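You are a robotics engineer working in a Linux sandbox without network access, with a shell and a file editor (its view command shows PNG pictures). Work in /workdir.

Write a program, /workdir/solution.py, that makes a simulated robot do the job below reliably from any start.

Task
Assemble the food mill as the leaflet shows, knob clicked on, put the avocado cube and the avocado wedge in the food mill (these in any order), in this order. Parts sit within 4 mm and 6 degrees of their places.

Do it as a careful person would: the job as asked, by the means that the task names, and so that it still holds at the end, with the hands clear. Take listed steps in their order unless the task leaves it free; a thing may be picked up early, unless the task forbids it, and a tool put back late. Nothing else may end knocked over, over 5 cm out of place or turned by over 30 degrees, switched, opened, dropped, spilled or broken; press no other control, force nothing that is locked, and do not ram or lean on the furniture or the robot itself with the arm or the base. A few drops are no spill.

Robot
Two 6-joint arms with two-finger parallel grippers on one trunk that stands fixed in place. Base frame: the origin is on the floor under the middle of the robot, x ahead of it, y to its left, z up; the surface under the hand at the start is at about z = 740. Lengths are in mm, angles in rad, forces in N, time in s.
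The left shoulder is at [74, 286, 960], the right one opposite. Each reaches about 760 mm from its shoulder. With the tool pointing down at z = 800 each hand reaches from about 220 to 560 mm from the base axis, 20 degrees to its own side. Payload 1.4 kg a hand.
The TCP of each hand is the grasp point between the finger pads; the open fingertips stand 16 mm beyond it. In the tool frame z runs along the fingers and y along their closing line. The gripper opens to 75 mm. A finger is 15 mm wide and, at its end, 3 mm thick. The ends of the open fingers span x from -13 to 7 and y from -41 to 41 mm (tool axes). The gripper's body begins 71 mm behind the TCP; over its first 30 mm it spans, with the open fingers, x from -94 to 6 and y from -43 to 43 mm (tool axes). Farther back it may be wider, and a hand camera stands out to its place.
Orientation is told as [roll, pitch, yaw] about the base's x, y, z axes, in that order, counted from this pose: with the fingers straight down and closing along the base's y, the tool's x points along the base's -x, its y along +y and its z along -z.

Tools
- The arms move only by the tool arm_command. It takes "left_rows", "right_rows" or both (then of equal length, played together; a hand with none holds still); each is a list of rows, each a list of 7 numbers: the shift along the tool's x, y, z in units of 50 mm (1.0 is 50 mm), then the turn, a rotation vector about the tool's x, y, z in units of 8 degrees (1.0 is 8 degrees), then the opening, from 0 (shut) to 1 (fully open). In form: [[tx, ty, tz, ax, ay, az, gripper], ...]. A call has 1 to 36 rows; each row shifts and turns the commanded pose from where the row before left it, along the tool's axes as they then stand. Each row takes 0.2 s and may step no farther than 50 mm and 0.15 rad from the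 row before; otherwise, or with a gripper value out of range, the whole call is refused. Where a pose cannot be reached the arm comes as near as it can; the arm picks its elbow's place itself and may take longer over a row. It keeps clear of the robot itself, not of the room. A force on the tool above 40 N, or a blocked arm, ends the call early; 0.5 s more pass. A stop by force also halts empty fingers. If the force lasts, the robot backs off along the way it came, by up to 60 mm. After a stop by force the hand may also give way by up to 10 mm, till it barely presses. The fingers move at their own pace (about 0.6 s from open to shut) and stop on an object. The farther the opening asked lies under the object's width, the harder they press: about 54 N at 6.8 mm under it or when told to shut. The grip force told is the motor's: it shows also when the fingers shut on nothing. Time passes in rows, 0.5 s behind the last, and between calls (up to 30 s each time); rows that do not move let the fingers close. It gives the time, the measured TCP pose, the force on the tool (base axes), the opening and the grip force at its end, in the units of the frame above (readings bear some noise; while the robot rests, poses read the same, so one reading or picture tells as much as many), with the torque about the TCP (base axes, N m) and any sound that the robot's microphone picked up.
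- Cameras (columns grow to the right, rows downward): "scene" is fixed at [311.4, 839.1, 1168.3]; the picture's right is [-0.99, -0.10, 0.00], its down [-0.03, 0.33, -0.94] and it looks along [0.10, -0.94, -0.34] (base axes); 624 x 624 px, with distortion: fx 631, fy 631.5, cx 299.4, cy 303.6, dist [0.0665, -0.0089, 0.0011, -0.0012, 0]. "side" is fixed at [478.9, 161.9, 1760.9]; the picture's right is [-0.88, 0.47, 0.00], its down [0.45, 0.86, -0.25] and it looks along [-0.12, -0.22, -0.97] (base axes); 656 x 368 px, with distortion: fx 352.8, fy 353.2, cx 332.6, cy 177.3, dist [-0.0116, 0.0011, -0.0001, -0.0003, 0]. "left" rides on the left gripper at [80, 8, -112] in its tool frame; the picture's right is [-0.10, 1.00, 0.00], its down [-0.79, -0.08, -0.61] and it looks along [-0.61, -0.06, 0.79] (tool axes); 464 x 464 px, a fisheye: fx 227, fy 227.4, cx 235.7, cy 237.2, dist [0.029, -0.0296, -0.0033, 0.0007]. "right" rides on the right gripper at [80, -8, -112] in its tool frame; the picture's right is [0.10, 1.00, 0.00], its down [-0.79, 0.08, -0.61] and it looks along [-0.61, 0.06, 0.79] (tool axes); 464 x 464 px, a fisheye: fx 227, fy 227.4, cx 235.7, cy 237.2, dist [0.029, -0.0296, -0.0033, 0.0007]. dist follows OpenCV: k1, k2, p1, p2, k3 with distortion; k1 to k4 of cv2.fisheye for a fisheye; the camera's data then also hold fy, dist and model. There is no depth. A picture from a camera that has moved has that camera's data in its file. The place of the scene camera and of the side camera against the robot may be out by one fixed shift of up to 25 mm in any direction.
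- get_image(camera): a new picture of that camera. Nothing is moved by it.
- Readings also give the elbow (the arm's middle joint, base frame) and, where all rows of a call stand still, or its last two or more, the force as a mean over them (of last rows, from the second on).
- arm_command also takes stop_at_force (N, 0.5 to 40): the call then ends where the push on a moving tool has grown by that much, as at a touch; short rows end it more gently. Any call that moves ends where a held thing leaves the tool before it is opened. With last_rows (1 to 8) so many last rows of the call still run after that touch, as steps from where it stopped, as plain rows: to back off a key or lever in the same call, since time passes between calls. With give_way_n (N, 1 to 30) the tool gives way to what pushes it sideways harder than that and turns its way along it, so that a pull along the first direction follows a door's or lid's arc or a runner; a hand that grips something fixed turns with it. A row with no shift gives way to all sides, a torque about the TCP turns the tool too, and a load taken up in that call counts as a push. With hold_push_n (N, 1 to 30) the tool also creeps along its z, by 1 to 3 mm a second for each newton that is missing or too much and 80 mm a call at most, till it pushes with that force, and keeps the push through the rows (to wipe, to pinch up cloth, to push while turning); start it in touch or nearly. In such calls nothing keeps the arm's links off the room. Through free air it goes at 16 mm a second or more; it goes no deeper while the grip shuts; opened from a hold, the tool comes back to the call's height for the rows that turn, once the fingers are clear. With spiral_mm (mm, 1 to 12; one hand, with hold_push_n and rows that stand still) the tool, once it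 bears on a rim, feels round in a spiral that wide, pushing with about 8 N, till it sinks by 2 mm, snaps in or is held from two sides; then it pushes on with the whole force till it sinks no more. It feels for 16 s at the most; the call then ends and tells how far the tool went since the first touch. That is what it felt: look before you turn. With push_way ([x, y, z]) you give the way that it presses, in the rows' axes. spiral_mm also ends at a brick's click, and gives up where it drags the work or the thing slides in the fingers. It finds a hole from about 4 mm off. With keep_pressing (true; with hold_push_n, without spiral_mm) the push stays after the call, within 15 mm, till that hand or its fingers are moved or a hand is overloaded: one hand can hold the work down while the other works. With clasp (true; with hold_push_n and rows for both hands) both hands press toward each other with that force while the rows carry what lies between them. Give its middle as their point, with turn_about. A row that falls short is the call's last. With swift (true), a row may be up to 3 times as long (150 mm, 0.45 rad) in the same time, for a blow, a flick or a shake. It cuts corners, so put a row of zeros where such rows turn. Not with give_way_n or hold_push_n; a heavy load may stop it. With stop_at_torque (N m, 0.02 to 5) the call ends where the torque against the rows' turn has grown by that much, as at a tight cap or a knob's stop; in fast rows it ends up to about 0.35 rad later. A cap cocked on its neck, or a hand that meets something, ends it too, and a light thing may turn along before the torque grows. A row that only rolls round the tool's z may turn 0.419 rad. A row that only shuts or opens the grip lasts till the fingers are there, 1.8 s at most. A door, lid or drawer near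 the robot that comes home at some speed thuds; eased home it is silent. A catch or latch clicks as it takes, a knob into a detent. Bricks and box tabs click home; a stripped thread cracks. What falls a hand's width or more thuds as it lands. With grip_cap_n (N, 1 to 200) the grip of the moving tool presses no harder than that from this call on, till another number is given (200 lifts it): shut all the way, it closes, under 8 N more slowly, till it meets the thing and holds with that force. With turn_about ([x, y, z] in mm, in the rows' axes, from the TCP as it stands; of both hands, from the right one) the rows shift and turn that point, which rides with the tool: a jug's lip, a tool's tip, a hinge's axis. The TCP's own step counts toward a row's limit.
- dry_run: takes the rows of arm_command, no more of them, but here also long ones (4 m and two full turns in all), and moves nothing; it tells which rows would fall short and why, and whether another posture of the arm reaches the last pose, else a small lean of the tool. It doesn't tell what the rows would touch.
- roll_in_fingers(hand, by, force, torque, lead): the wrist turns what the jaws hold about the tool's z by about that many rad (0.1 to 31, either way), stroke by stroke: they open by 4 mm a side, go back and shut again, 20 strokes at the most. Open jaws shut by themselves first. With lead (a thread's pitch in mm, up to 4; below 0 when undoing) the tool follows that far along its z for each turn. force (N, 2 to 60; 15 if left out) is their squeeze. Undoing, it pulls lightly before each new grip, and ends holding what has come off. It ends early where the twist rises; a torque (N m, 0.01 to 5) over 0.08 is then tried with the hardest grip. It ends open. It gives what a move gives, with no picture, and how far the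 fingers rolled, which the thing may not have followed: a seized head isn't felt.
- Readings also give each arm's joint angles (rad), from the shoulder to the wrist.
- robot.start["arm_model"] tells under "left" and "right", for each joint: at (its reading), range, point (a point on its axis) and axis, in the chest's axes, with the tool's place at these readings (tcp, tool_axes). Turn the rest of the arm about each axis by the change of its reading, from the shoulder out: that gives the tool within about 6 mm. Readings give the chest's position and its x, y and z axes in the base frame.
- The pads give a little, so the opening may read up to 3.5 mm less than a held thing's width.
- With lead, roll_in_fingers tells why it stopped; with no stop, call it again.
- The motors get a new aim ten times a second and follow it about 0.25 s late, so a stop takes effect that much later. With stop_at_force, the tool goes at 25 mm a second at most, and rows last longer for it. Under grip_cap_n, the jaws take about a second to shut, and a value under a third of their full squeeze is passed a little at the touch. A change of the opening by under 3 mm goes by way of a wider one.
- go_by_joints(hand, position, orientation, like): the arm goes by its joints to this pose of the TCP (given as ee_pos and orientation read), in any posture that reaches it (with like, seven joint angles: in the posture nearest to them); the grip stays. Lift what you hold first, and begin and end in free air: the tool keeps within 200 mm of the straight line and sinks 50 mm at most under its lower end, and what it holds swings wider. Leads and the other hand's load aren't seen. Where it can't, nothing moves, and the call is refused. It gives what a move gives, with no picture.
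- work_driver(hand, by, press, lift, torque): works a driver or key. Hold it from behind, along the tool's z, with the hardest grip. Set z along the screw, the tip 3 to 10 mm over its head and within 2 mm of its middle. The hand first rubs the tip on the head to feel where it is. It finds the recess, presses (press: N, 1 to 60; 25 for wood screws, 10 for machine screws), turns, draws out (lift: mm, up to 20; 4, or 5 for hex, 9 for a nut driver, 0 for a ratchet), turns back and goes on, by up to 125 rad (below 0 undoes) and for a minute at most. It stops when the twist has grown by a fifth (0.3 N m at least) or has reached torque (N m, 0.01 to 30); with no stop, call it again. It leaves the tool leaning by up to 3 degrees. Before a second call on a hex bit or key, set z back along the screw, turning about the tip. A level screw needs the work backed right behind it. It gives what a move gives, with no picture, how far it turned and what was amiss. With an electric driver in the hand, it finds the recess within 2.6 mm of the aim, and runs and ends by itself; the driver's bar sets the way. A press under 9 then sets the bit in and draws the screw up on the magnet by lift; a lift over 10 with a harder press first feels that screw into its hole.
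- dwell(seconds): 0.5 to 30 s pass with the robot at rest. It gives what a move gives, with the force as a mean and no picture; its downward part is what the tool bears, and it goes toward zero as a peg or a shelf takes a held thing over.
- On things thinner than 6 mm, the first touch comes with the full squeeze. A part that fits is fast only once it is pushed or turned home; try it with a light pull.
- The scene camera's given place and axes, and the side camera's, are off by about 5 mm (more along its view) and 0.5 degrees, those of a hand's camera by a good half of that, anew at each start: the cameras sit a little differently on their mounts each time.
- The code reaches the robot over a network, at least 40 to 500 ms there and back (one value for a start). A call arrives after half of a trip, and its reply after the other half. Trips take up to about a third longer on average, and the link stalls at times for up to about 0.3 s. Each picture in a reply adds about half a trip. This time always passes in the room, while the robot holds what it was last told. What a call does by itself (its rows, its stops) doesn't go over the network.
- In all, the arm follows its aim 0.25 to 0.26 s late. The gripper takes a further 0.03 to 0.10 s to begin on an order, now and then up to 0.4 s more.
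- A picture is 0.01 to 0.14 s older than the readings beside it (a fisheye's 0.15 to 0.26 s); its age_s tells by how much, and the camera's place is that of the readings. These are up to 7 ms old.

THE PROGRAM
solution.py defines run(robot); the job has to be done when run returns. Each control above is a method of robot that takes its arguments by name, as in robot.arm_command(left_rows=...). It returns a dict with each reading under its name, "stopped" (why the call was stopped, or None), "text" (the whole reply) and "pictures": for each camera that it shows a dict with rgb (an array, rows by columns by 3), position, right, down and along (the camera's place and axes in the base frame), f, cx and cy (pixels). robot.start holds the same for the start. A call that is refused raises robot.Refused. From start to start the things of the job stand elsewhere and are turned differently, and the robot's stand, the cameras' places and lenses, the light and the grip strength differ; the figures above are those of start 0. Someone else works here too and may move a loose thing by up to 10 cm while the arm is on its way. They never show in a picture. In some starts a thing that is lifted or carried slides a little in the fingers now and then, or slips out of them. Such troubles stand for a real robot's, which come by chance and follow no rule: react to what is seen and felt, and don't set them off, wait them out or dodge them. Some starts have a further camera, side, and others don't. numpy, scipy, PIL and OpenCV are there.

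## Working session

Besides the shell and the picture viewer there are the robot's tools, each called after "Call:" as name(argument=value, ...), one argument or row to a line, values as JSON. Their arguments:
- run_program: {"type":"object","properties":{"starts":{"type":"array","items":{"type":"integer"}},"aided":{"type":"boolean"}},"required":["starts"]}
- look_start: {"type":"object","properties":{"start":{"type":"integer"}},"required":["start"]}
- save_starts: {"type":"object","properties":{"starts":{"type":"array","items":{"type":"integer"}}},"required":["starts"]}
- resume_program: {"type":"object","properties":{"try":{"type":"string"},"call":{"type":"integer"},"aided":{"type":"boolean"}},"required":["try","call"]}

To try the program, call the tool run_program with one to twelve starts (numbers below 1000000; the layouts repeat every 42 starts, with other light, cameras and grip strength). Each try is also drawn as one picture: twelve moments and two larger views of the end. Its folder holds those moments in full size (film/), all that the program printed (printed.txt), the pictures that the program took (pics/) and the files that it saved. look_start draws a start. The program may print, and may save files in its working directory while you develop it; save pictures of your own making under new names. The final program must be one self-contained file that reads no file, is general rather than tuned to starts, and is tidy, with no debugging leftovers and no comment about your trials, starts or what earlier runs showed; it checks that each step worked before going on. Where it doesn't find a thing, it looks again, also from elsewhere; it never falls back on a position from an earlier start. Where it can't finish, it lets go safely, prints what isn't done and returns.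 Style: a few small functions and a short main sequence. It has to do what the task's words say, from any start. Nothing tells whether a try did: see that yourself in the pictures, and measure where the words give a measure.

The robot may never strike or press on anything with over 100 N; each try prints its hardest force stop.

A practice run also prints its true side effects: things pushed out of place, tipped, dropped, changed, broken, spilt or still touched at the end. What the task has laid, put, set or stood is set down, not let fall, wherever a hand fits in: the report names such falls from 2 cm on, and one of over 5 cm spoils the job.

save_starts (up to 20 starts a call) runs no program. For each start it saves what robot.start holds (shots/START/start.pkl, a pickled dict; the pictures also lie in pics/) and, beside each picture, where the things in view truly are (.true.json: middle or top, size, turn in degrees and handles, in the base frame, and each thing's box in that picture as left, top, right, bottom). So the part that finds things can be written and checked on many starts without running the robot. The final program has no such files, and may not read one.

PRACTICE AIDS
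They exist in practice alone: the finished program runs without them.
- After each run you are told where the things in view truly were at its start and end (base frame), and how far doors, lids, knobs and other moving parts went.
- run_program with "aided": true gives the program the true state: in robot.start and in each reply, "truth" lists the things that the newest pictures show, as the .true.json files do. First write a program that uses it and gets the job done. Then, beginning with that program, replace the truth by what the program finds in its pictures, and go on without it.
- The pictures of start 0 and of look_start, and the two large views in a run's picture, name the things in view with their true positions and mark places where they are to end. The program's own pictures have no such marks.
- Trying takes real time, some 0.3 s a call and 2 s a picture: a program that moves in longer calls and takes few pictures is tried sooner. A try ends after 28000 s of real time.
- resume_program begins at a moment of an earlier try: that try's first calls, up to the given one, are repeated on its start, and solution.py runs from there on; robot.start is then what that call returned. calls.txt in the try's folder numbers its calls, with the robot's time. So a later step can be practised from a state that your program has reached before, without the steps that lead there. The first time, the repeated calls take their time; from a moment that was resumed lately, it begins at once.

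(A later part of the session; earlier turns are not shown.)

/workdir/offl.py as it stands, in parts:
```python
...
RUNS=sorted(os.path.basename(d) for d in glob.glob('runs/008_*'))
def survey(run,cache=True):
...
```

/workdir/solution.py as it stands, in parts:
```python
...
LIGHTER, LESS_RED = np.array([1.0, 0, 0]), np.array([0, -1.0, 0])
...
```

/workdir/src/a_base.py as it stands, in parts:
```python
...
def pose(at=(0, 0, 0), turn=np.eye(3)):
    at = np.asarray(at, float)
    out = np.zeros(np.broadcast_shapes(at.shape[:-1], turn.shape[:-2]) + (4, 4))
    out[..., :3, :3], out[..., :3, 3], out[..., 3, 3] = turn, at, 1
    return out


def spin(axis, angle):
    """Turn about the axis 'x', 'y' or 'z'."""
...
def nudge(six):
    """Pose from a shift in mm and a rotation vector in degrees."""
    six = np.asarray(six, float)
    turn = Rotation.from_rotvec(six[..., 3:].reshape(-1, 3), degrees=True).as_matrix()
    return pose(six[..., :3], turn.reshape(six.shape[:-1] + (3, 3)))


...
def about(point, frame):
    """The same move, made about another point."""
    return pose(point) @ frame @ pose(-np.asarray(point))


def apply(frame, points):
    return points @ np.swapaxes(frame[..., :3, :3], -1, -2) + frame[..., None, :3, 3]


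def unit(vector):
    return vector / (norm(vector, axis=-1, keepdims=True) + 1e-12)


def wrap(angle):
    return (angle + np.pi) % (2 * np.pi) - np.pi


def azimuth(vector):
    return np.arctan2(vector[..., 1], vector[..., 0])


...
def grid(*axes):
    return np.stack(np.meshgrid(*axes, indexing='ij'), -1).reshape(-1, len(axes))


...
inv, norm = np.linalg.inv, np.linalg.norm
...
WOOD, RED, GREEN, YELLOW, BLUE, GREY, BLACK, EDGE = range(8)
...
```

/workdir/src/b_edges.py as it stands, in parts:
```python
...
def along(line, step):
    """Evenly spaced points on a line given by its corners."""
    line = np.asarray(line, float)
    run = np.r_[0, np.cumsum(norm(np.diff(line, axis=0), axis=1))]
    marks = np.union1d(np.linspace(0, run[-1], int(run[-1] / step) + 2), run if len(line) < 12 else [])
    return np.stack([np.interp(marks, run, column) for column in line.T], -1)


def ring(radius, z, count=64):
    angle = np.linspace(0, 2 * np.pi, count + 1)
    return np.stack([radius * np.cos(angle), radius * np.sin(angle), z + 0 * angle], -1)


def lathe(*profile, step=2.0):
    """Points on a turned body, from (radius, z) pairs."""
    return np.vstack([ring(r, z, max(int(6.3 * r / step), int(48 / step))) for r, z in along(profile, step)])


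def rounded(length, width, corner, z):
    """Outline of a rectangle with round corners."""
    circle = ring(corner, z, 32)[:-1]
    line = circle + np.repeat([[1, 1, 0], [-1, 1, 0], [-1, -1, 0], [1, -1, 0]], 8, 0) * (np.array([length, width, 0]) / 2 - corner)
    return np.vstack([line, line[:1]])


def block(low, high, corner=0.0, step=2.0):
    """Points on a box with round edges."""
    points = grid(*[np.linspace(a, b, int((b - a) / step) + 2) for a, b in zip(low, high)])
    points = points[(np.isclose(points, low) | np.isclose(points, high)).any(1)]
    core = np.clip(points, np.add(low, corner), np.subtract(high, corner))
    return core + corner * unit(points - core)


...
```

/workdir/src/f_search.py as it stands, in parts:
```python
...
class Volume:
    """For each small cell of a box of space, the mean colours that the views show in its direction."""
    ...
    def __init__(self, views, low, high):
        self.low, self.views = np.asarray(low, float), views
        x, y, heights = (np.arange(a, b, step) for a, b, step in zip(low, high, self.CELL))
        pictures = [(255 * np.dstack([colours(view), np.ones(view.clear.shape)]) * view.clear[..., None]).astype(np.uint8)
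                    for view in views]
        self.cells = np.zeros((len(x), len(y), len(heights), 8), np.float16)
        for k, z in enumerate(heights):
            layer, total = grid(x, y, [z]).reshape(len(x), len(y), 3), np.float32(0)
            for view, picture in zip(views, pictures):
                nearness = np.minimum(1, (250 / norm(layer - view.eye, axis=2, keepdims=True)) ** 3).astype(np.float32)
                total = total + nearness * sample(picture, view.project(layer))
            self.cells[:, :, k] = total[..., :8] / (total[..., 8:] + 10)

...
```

View /workdir/v/a.png

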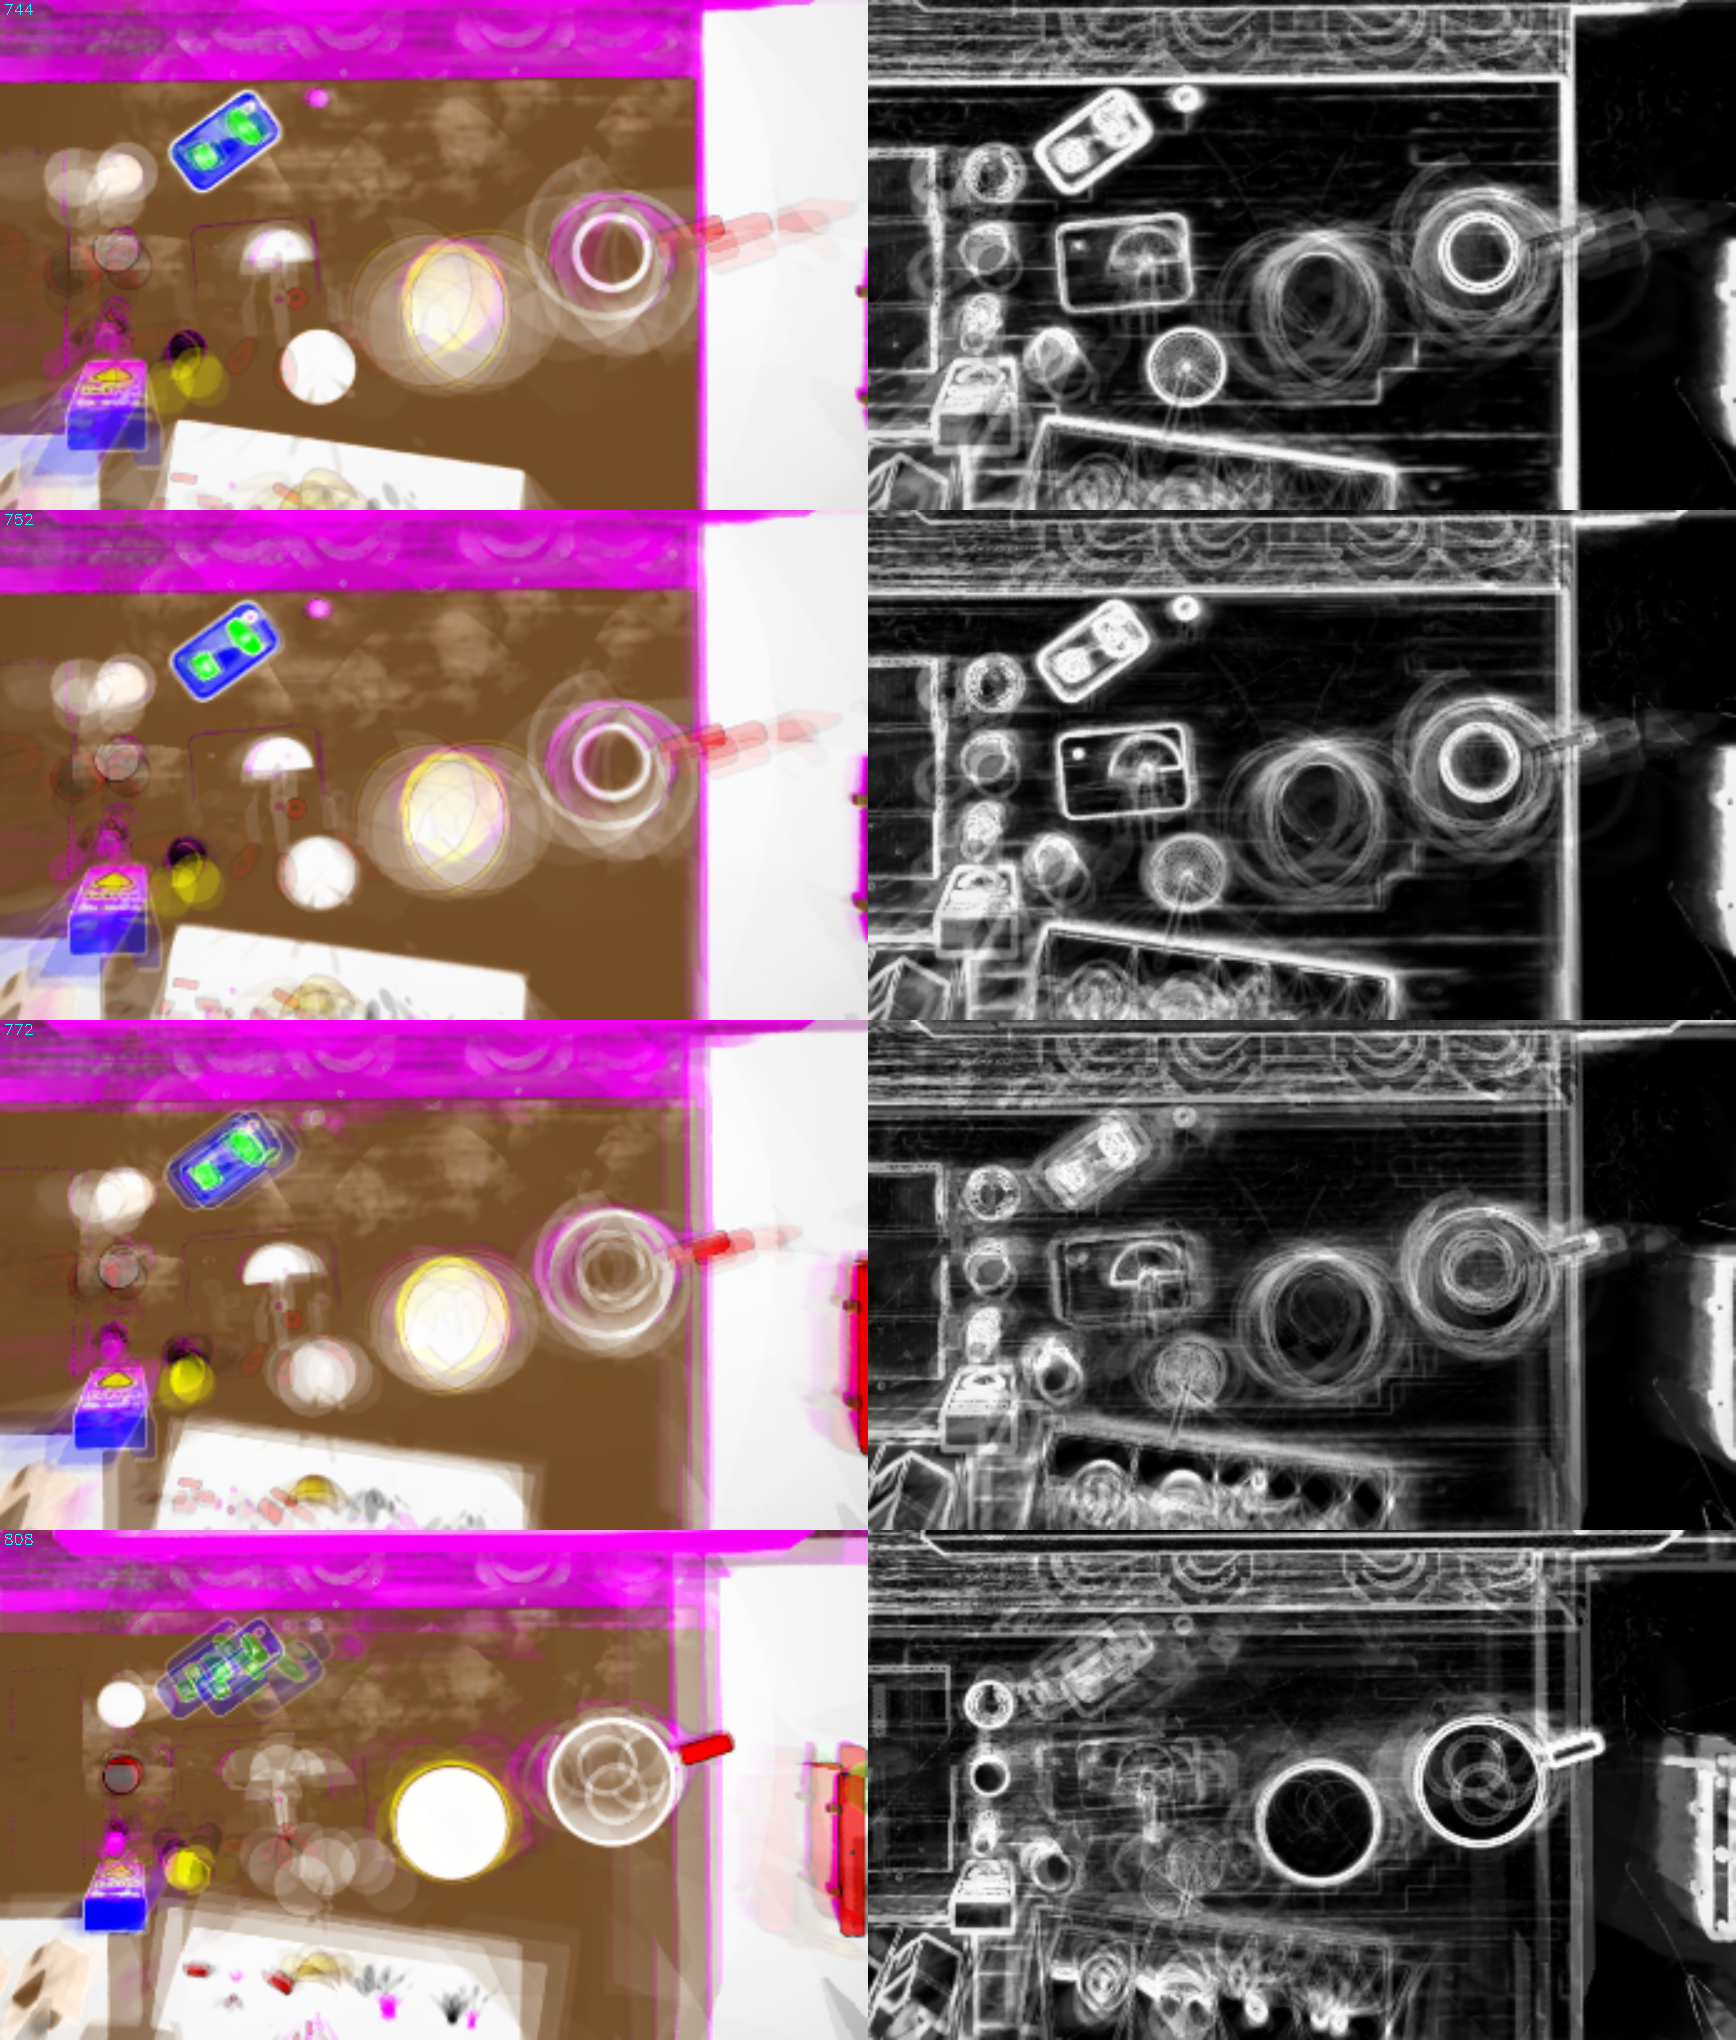

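```bash
cd /workdir; mv src/e_arm.py src/h_arm.py; cat > src/e_things.py <<'E'
# ---------------------------------------------------------------- the things (origin under the middle, z up)

class Thing(Shape):
    """A shape with a name and a pose. Its first piece is the one that stands out most in pictures."""

    def __init__(self, name, pieces, lines=(), lies=()):
        super().__init__(pieces, [(line, ANY_EDGE) for line in lines])
        self.name, self.lies, self.frame = name, lies, None
        terms = [(points, colour) for points, colour, _ in pieces if colour is not None]
        terms += [(np.vstack([along(line, 2) for line in lines]), EDGE)] if len(lines) else []
        marks, rng, skin = [], np.random.default_rng(0), cKDTree(self.skin)
        for points, colour in terms:
            halo = points + 8 * unit(points - points.mean(0))
            halo = halo[np.argsort(-skin.query(halo)[0])[:len(halo) // 2]]
            marks += [np.c_[rng.choice(spots, 48), np.full((48, 2), [colour, sign])] for spots, sign in ((points, 1), (halo, -0.7))]
        self.marks = np.stack(marks, 1).reshape(-1, 5)

    @property
    def centre(self):
        return apply(self.frame, self.middle[None])[0]


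def blade(radius, angle):
    return np.stack([radius * np.cos(angle), radius * np.sin(angle), 1 + 17.7 * (angle / np.pi - 0.5)], -1)


POST_TOP, TUBE_TOP, RIM, SEAT = 106.0, 70.5, 68.0, 4.0
LEVEL, ANY_WAY = [90], range(0, 180, 5)
HALF_TURN = np.linspace(0.5, 1.5, 64) * np.pi
CRANK_GRIP = lathe(*[(9.7 - 4.4 * s * s, 83.5 + 13.5 * s) for s in np.linspace(-1, 1, 13)]) + [48.6, 0, 0]
WEDGE_BODY = block([-12.5, -25, 0], [12.5, 25, 24], 5)
WEDGE_BODY[:, 0] *= 1 - 0.4 * (WEDGE_BODY[:, 1] / 25) ** 2

BASIN = Thing('basin', [(lathe((42, 0), (58, 18), (68, 44), (71, 66)), YELLOW, None), (lathe((50, 66), (66, 70)), GREY, None)],
              [ring(71.5, 72), ring(68, 72)])
HOPPER = Thing('hopper', [(block([90, -11.5, 54], [152, 11.5, 68], 3), RED, LESS_RED), (block([74, -8, 60], [90, 8, 64]), None, None),
                          (lathe((40, SEAT), (45.6, SEAT), (46, 18), (71.6, RIM), (76, RIM)), None, None),
                          (lathe((62, 40), (76, 40), (76, 36), (60, 36), (48, 18), (48, 0)), None, None)],
               [ring(76, RIM), ring(71.6, RIM), ring(40, SEAT)])
DISC = Thing('disc', [(lathe((0, 2), (44.5, 2)), GREY, None), (lathe((3.5, 8), (3.5, POST_TOP), (0, POST_TOP)), None, ANY_EDGE),
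                      (lathe((7, 0), (7, 5)), None, None)], [ring(44.5, 2)], ANY_WAY)
PADDLE = Thing('paddle', [(CRANK_GRIP, RED, LESS_RED), (lathe((8.8, 0), (8.8, TUBE_TOP), (4.4, TUBE_TOP)), GREY, ANY_EDGE),
                          (blade(*grid(np.arange(9, 42.5, 1.5), HALF_TURN).T), GREY, None),
                          (block([9, -6, 66], [54, 6, 70]), GREY, None)],
               [np.vstack([blade(12, HALF_TURN[:1]), blade(42, HALF_TURN), blade(12, HALF_TURN[-1:])]), ring(4.4, TUBE_TOP)], ANY_WAY)
SPRING = Thing('spring', [(lathe((7.2, 0), (7.2, 20)), GREY, ANY_EDGE), (lathe((6, 0), (6, 20)), EDGE, None)], [], LEVEL)
KNOB = Thing('knob', [(lathe((5, 0), (11, 0), (11.8, 1), (11.8, 17), (11, 18), (0, 18)), BLACK, LIGHTER)], [], LEVEL)
CUBE = Thing('avocado cube', [(block([-12.5, -15, 0], [12.5, 15, 24], 4), GREEN, LESS_GREEN)], [], LEVEL)
WEDGE = Thing('avocado wedge', [(WEDGE_BODY, GREEN, LESS_GREEN)], [], LEVEL)
DISH = Thing('dish', [(along(rounded(116, 60, 14, 5), 2), BLUE, None), (along(rounded(122, 66, 17, 9), 2), None, None),
                      (block([-55, -27, 3], [55, 27, 4]), None, None)], [rounded(126, 70, 19, 9)])
BOARD = Thing('board', [(along(rounded(150, 100, 10, 12), 2), EDGE, None), (block([-74, -49, 11], [74, 49, 12]), None, None),
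                        (lathe((3.5, 12), (3.5, 34)) - [28, 0, 0], EDGE, None), (lathe((3.5, 12), (3.5, 22)) + [52, -28, 0], EDGE, None)],
              [rounded(150, 100, 10, 12)])
THINGS = [BASIN, HOPPER, DISH, BOARD, DISC, PADDLE, WEDGE, CUBE, KNOB, SPRING]
E
cat >> src/f_search.py <<'E'

    def match(self, thing, places, count=None):
        """How well the colours at these places of a thing's marks agree with it."""
        _, _, _, colour, sign = thing.marks[:count].T
        return self.at(places, colour.astype(int)) @ sign / (sign > 0).sum()

    def draw_cells(self, colour, scale, heights, rng):
        """Random places at these heights where a patch of the colour stands out."""
        layers = self.cells[..., colour].astype(np.float32).transpose(2, 0, 1)
        weight = np.maximum(layers - ndimage.uniform_filter(layers, (1, scale, scale)), 0) ** 3 * self.open + 1e-9
        sums = np.cumsum(weight, dtype=float)
        ends = np.r_[0, sums.reshape(len(layers), -1)[:, -1]]
        k = np.clip(np.round((heights - self.low[2]) / self.CELL[2]).astype(int), 0, len(layers) - 1)
        _, i, j = np.unravel_index(np.searchsorted(sums, rng.uniform(ends[k], ends[k + 1])), layers.shape)
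        return np.c_[np.c_[i, j] * self.CELL[:2] + self.low[:2], heights]


def guesses(thing, volume, floors, count=200000):
    """Poses at which a thing, resting at one of these heights, agrees with the colours: best first."""
    rng = np.random.default_rng(0)
    yaw, roll = rng.uniform(-np.pi, np.pi, (2, 3000))
    tilt = np.radians(rng.choice([0] * max(1, len(thing.lies) // 2) + list(thing.lies), 3000))
    turns = spin('z', yaw) @ spin('y', tilt) @ spin('z', roll)
    marks, lowest = apply(turns, thing.marks[:, :3]), (turns[:, 2, :3] @ thing.skin[::len(thing.skin) // 400 + 1].T).min(1)
    which = rng.integers(3000, size=count)
    key, z = marks[which, len(thing.marks) // 48 * rng.integers(48, size=count)], rng.choice(floors, count) - lowest[which]
    at = volume.draw_cells(int(thing.marks[0, 3]), 13, z + key[:, 2], rng) - key
    for number, keep in ((24, 20000), (72, 3000), (None, 3000)):
        best = np.argsort(-volume.match(thing, at[:, None] + marks[which, :number], number))[:keep]
        at, which = at[best], which[best]
    frames = pose(at) @ turns[which]
    frames = distinct(thing, frames, 40)
    freedom = [1, 1, 0.5] + [bool(thing.lies) * 50 / thing.size] * 2 + [50 / thing.size]
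    for step in (4, 3, 3, 2, 2, 1.5, 1, 1):
        moves = rng.normal(0, step, (len(frames), 24, 6)) * freedom * (np.arange(24) > 0)[:, None]
        moves[..., 3:5] *= (frames[:, None, 2, 2:3] < 0.999) * (len(thing.lies) > 1)
        tries = about(apply(frames, thing.middle[None]), nudge(moves)) @ frames[:, None]
        scores = volume.match(thing, apply(tries, thing.marks[:, :3]))
        frames = tries[np.arange(len(frames)), scores.argmax(1)]
    return frames[np.argsort(-scores.max(1))]


def distinct(thing, frames, count):
    """The first poses that differ from those before them in place or tilt."""
    keys = np.hstack([apply(frames, thing.middle[None])[:, 0] / 12, 2 * frames[:, :3, 2] * np.sign(frames[:, 2:3, 2] + 1e-3)])
    kept, left = [], np.arange(len(frames))
    while len(left) and len(kept) < count:
        kept.append(left[0])
        left = left[norm(keys[left] - keys[left[0]], axis=1) > 1]
    return frames[kept]
E
sed -i 's/        self.cells = np.zeros((len(x)/        self.open = np.ones((len(x), len(y)), bool)\n&/' src/f_search.py
cat >> offl.py <<'E'
NAMES=dict(zip([t.name for t in THINGS],['yellow pudding basin','mill hopper','blue tasting dish','oak peg board','sieve disc','crank paddle','avocado wedge','avocado cube','lock knob','coil spring']))
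def volume(run,V):
    f=f'runs/{run}/vol.npz'
    if os.path.exists(f):
        vol=Volume(V[:1],[150,-520,736],[760,520,737]);vol.cells=(np.load(f)['c']/np.float32(255)).astype(np.float16);vol.views=V
    else:
        vol=Volume(V,[150,-520,736],[760,520,852]);np.savez_compressed(f,c=(255*vol.cells.astype(np.float32)).astype(np.uint8))
    return vol
E
cat > t1.py <<'E'
from offl import *
for run in RUNS:
  at,V,arms,T=survey(run);vol=volume(run,V);print(run,int(run[9:])%42)
  for th in THINGS:
    t0=time.time();F=distinct(th,guesses(th,vol,[740,744,752] if th.lies else [740]),6);dt=time.time()-t0
    t=T.get(NAMES[th.name]);sc=vol.match(th,apply(F,th.marks[:,:3]));c=apply(F,th.middle[None])[:,0]-t['centre']
    good=norm(c[:,:2],axis=1)<22
    k=good.argmax()
    print(f'  {th.name:14s}{dt:.1f}s', ''.join('#' if g else '.' for g in good),sc[:4],c[k].round(),'tilt',int(np.degrees(np.arccos(min(1,F[k,2,2])))),t['tilt'],'yaw',int(np.degrees(wrap(azimuth(F[k,:3,0])-np.radians(t['yaw'])))))
E
python3 t1.py
```

```text
008_start126 0
  basin         2.3s #..... [0.56 0.22 0.22 0.21] [ 1. -2. -2.] tilt 0 0 yaw 29
  hopper        1.1s #..... [0.52 0.42 0.41 0.41] [-1. -2.  0.] tilt 0 0 yaw 0
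  dish          2.2s ##.... [0.77 0.48 0.44 0.42] [ 1. -4.  5.] tilt 0 0 yaw -2
  board         1.9s #..... [0.51 0.45 0.45 0.43] [ 2. -3. -3.] tilt 0 0 yaw 0
  disc          2.0s ####.# [0.76 0.66 0.57 0.53] [ 0. -1.  1.] tilt 0 0 yaw -145
  paddle        2.8s #..... [0.43 0.35 0.35 0.35] [-0. -3. -3.] tilt 48 50 yaw -7
  avocado wedge 1.9s .#.##. [0.49 0.46 0.45 0.45] [ 7. 11.  9.] tilt 90 0 yaw 170
  avocado cube  2.0s .#.#.. [0.6  0.6  0.6  0.59] [ 0. -8.  1.] tilt 90 0 yaw -6
  knob          1.6s ...... [0.59 0.57 0.56 0.56] [-164.  293.    4.] tilt 90 0 yaw 41
  spring        0.9s ###... [0.6  0.5  0.5  0.49] [ 1. -3.  4.] tilt 0 0 yaw -83
008_start47 5
  basin         2.2s # [0.56] [ 3. -5.  0.] tilt 0 0 yaw 26
  hopper        2.3s #..... [0.53 0.38 0.34 0.34] [ 7. -7.  0.] tilt 0 0 yaw 0
  dish          1.9s ##.... [0.76 0.42 0.39 0.38] [-2. -4.  1.] tilt 0 0 yaw 0
  board         2.2s #..... [0.54 0.43 0.41 0.41] [-2. -6. -0.] tilt 0 0 yaw 1
  disc          1.7s ###..# [0.73 0.69 0.54 0.53] [ 0. -8.  4.] tilt 0 0 yaw 171
  paddle        1.2s #..... [0.43 0.34 0.34 0.34] [-2. -6.  2.] tilt 0 2 yaw 0
  avocado wedge 0.7s .#.##. [0.46 0.45 0.45 0.45] [-4. -8.  9.] tilt 90 0 yaw 36
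  avocado cube  0.8s ..#..# [0.57 0.57 0.57 0.56] [-3. -2. 11.] tilt 90 0 yaw 78
  knob          1.9s ##.### [0.64 0.64 0.58 0.57] [-3. -0. -1.] tilt 90 85 yaw -114
  spring        2.0s #.###. [0.6  0.5  0.5  0.49] [ 4. -7. -1.] tilt 0 0 yaw 142
008_start50 8
  basin         2.0s #..... [0.57 0.22 0.22 0.22] [ 4. -1. -2.] tilt 0 0 yaw -165
  hopper        1.1s #..... [0.5  0.34 0.34 0.34] [ 4. -3.  1.] tilt 0 0 yaw 1
  dish          1.6s #..... [0.78 0.49 0.45 0.43] [ 2. -1.  6.] tilt 0 0 yaw -179
  board         2.3s ...... [0.44 0.42 0.42 0.42] [-146.   49.   -4.] tilt 0 0 yaw -177
  disc          1.0s ###.#. [0.74 0.66 0.6  0.57] [ 1. -3.  3.] tilt 0 0 yaw 179
  paddle        2.9s #..... [0.47 0.38 0.36 0.36] [ 2. -1.  1.] tilt 56 57 yaw -2
  avocado wedge 0.7s .##..# [0.47 0.46 0.46 0.45] [1. 2. 8.] tilt 90 0 yaw 70
  avocado cube  0.7s ..#.#. [0.63 0.6  0.59 0.59] [ 1. -1. -5.] tilt 90 0 yaw 92
  knob          0.8s ###### [0.75 0.74 0.74 0.73] [ 2. -1.  1.] tilt 90 143 yaw -54
  spring        0.8s ###### [0.72 0.56 0.55 0.55] [1. 0. 3.] tilt 0 0 yaw 72
008_start51 9
  basin         1.8s #..... [0.57 0.25 0.24 0.24] [ 3. 14. -1.] tilt 0 0 yaw -45
  hopper        0.9s #.#... [0.53 0.37 0.37 0.33] [-5. 15. -0.] tilt 0 0 yaw 3
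  dish          1.4s #.#... [0.83 0.49 0.49 0.43] [8. 9. 4.] tilt 0 0 yaw 1
  board         1.0s #..... [0.61 0.44 0.41 0.4 ] [10. 14. -0.] tilt 0 0 yaw 1
  disc          1.8s #.#... [0.68 0.6  0.6  0.56] [ 6. 19.  3.] tilt 0 0 yaw 35
  paddle        1.3s ...#.. [0.36 0.36 0.35 0.35] [ 9. 14.  1.] tilt 56 65 yaw 0
  avocado wedge 0.8s .###.. [0.47 0.47 0.47 0.46] [ 9. 12. -1.] tilt 0 0 yaw -163
  avocado cube  0.9s ..#### [0.63 0.61 0.59 0.58] [10. 14.  5.] tilt 90 0 yaw 165
  knob          1.9s .##.## [0.65 0.63 0.63 0.62] [ 1. 21.  1.] tilt 90 0 yaw -172
  spring        1.9s ####.. [0.62 0.54 0.53 0.5 ] [ 4. 11.  3.] tilt 0 0 yaw 93
008_start58 16
  basin         1.6s #. [0.56 0.22] [1. 7. 1.] tilt 0 0 yaw -59
  hopper        0.8s #...#. [0.53 0.36 0.34 0.34] [-6.  7.  2.] tilt 0 0 yaw 1
  dish          1.3s #.#... [0.69 0.42 0.41 0.38] [4. 3. 4.] tilt 0 0 yaw 1
  board         0.9s #..... [0.66 0.45 0.45 0.44] [5. 5. 2.] tilt 0 0 yaw 0
  disc          1.8s ####.# [0.76 0.65 0.62 0.6 ] [3. 8. 3.] tilt 0 0 yaw -60
  paddle        1.1s #..... [0.4  0.35 0.34 0.34] [-3.  6.  1.] tilt 51 57 yaw -11
  avocado wedge 0.7s ###### [0.49 0.49 0.48 0.46] [5. 1. 8.] tilt 90 0 yaw -134
  avocado cube  0.7s ...... [0.64 0.64 0.63 0.6 ] [-55.  14.  -2.] tilt 90 0 yaw 111
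  knob          1.7s ...... [0.6  0.59 0.58 0.58] [-254.  490.   -8.] tilt 90 0 yaw 161
  spring        0.9s #..... [0.59 0.53 0.52 0.52] [7. 6. 6.] tilt 0 0 yaw -106
008_start59 17
  basin         1.7s #..... [0.58 0.24 0.21 0.2 ] [ 8. 16. -2.] tilt 0 0 yaw 153
  hopper        0.8s #..... [0.55 0.39 0.39 0.37] [-0. 14.  1.] tilt 0 0 yaw 2
  dish          1.5s ##.... [0.77 0.46 0.42 0.37] [ 8. 11.  3.] tilt 0 0 yaw -178
  board         0.9s #..... [0.64 0.49 0.49 0.47] [14. 12.  2.] tilt 0 0 yaw 0
  disc          2.0s ####.# [0.73 0.64 0.51 0.49] [10. 17.  2.] tilt 0 0 yaw 36
  paddle        1.5s ...... [0.36 0.36 0.36 0.36] [157. 794.  11.] tilt 165 71 yaw -2
  avocado wedge 0.7s ...... [0.59 0.59 0.57 0.56] [ 98. 667.  19.] tilt 90 0 yaw 82
  avocado cube  0.8s ....## [0.63 0.61 0.57 0.56] [ 5. 12. 13.] tilt 90 0 yaw 85
  knob          1.7s #####. [0.71 0.67 0.66 0.66] [12. 17. -0.] tilt 90 0 yaw 65
  spring        0.8s ###.## [0.6  0.55 0.53 0.49] [14. 11.  5.] tilt 0 0 yaw 5
008_start65 23
  basin         1.5s #..... [0.55 0.25 0.25 0.24] [ -0. -15.   0.] tilt 0 0 yaw -12
  hopper        0.8s ###... [0.56 0.4  0.36 0.35] [ 10. -15.  -1.] tilt 0 0 yaw -1
  dish          1.1s #..... [0.77 0.5  0.45 0.44] [ -9. -16.  -0.] tilt 0 0 yaw 0
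  board         1.0s #..... [0.64 0.45 0.43 0.42] [ -7. -21.   2.] tilt 0 0 yaw -2
  disc          1.5s ...... [0.73 0.58 0.5  0.48] [ -7. -24.   3.] tilt 0 0 yaw 114
  paddle        2.3s ...... [0.38 0.38 0.37 0.37] [-15. 499.  31.] tilt 151 57 yaw -133
  avocado wedge 1.6s ...... [0.6  0.59 0.59 0.58] [164. 797.   5.] tilt 90 0 yaw -106
  avocado cube  1.2s ....#. [0.62 0.61 0.6  0.58] [ -9. -20.   1.] tilt 90 0 yaw -172
  knob          0.8s ...... [0.66 0.64 0.63 0.62] [ -2. -25.   1.] tilt 90 0 yaw -99
  spring        1.3s ...... [0.51 0.5  0.5  0.5 ] [ -1. -25.   3.] tilt 90 90 yaw -3
008_start67 25
  basin         1.6s # [0.56] [ 6. -1. -2.] tilt 0 0 yaw -123
  hopper        0.8s ##...# [0.54 0.36 0.35 0.34] [5. 1. 5.] tilt 0 0 yaw 0
  dish          1.0s #...#. [0.62 0.42 0.36 0.34] [4. 1. 6.] tilt 0 0 yaw 178
  board         0.9s #..... [0.56 0.46 0.45 0.44] [4. 0. 2.] tilt 0 0 yaw 0
  disc          1.0s #..... [0.66 0.45 0.43 0.43] [6. 1. 2.] tilt 0 0 yaw 131
  paddle        1.2s #..... [0.36 0.35 0.34 0.34] [ 6. -0. -2.] tilt 61 50 yaw 19
  avocado wedge 0.7s #..##. [0.46 0.44 0.44 0.44] [ 3. -3. -7.] tilt 90 0 yaw 65
  avocado cube  2.1s ....## [0.58 0.57 0.56 0.56] [ 3.  1. 13.] tilt 90 0 yaw 80
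  knob          0.9s ...... [0.54 0.53 0.53 0.53] [-243.  127.   15.] tilt 90 0 yaw 132
  spring        0.7s ##.#.. [0.58 0.51 0.51 0.51] [5. 2. 4.] tilt 0 0 yaw 90
008_start69 27
  basin         2.6s # [0.58] [-1. 12. -1.] tilt 0 0 yaw 20
  hopper        1.1s #..... [0.54 0.38 0.33 0.33] [-7.  9.  1.] tilt 0 0 yaw 2
  dish          1.1s #.#... [0.72 0.46 0.41 0.39] [ 0.  8. -1.] tilt 0 0 yaw -179
  board         1.0s #..... [0.58 0.43 0.42 0.41] [ 4.  8. -0.] tilt 0 0 yaw 0
  disc          2.6s #.#... [0.72 0.56 0.51 0.47] [ 1. 14.  3.] tilt 0 0 yaw 93
  paddle        1.1s #..... [0.46 0.38 0.37 0.37] [ 1.  4. -1.] tilt 53 57 yaw -19
  avocado wedge 1.3s ##.### [0.46 0.45 0.45 0.45] [ 8. 10. -5.] tilt 0 0 yaw -161
  avocado cube  0.8s ...... [0.62 0.6  0.6  0.58] [30. 55.  2.] tilt 90 0 yaw -89
  knob          0.8s ...... [0.55 0.53 0.52 0.52] [ 230. -109.   12.] tilt 90 180 yaw 99
  spring        2.8s ####.. [0.66 0.58 0.57 0.53] [-0.  8.  0.] tilt 0 0 yaw 150
008_start73 31
  basin         2.0s ##.... [0.54 0.25 0.23 0.23] [16.  1.  0.] tilt 0 0 yaw 37
  hopper        1.5s #..... [0.46 0.36 0.36 0.36] [15.  3.  0.] tilt 0 0 yaw 1
  dish          1.1s ##.... [0.78 0.5  0.45 0.41] [16.  2.  2.] tilt 0 0 yaw 1
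  board         1.4s #..... [0.5  0.44 0.43 0.42] [18.  0. -3.] tilt 0 0 yaw 0
  disc          1.4s ##.#.. [0.74 0.63 0.57 0.54] [15.  2.  1.] tilt 0 0 yaw -121
  paddle        3.3s #..... [0.41 0.35 0.35 0.35] [15. -1.  4.] tilt 52 57 yaw -5
  avocado wedge 0.9s ##..#. [0.51 0.49 0.49 0.48] [15.  2.  5.] tilt 90 0 yaw 115
  avocado cube  1.7s ...##. [0.62 0.61 0.6  0.59] [21.  6.  4.] tilt 90 0 yaw 19
  knob          1.3s ...... [0.64 0.62 0.6  0.6 ] [-298.  520.   21.] tilt 90 0 yaw -150
  spring        1.5s #...## [0.62 0.5  0.5  0.49] [15.  1.  3.] tilt 0 0 yaw -106
008_start77 35
  basin         2.0s #..... [0.56 0.29 0.27 0.25] [-5.  4. -2.] tilt 0 0 yaw -100
  hopper        1.0s #..... [0.56 0.36 0.35 0.35] [-7.  4. -0.] tilt 0 0 yaw 0
  dish          1.9s ##.... [0.78 0.49 0.45 0.44] [-4.  1. -0.] tilt 0 0 yaw 0
  board         2.8s #..... [0.47 0.45 0.43 0.43] [-2.  1. -3.] tilt 0 0 yaw 0
  disc          1.5s ###..# [0.72 0.57 0.51 0.47] [-9.  3.  2.] tilt 2 0 yaw -5
  paddle        1.2s #..... [0.45 0.38 0.38 0.37] [-6.  3.  1.] tilt 0 2 yaw 1
  avocado wedge 1.2s ...... [0.57 0.56 0.56 0.56] [178. 831.  13.] tilt 90 0 yaw -113
  avocado cube  0.8s ...### [0.63 0.61 0.6  0.59] [-3.  6.  1.] tilt 90 0 yaw -2
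  knob          1.0s ###### [0.64 0.61 0.6  0.6 ] [-7.  4.  1.] tilt 90 0 yaw -41
  spring        2.2s ###### [0.59 0.56 0.54 0.53] [-1.  1. -1.] tilt 0 0 yaw 83
008_start86 2
  basin         1.9s #..... [0.55 0.24 0.21 0.21] [ 8.  1. -1.] tilt 0 0 yaw 48
  hopper        1.0s #..#.. [0.57 0.4  0.39 0.39] [7. 1. 0.] tilt 0 0 yaw 0
  dish          2.1s ##.... [0.76 0.45 0.41 0.4 ] [10. -2.  5.] tilt 0 0 yaw 2
  board         2.2s #..... [0.47 0.44 0.44 0.44] [10. -1. -4.] tilt 0 0 yaw 2
  disc          2.1s ##.... [0.71 0.55 0.51 0.46] [10. -1.  2.] tilt 0 0 yaw 94
  paddle        1.4s #..... [0.45 0.37 0.36 0.35] [ 9. -0.  2.] tilt 0 2 yaw 1
  avocado wedge 2.1s ###... [0.49 0.48 0.48 0.47] [10. -2.  3.] tilt 90 0 yaw 107
  avocado cube  0.8s ...### [0.64 0.62 0.61 0.6 ] [ 9. -2. 11.] tilt 90 0 yaw -105
  knob          0.9s ...... [0.58 0.55 0.55 0.55] [-110.  580.   19.] tilt 90 0 yaw 51
  spring        2.1s ..#... [0.53 0.53 0.52 0.51] [10. -2.  8.] tilt 0 0 yaw 35
```

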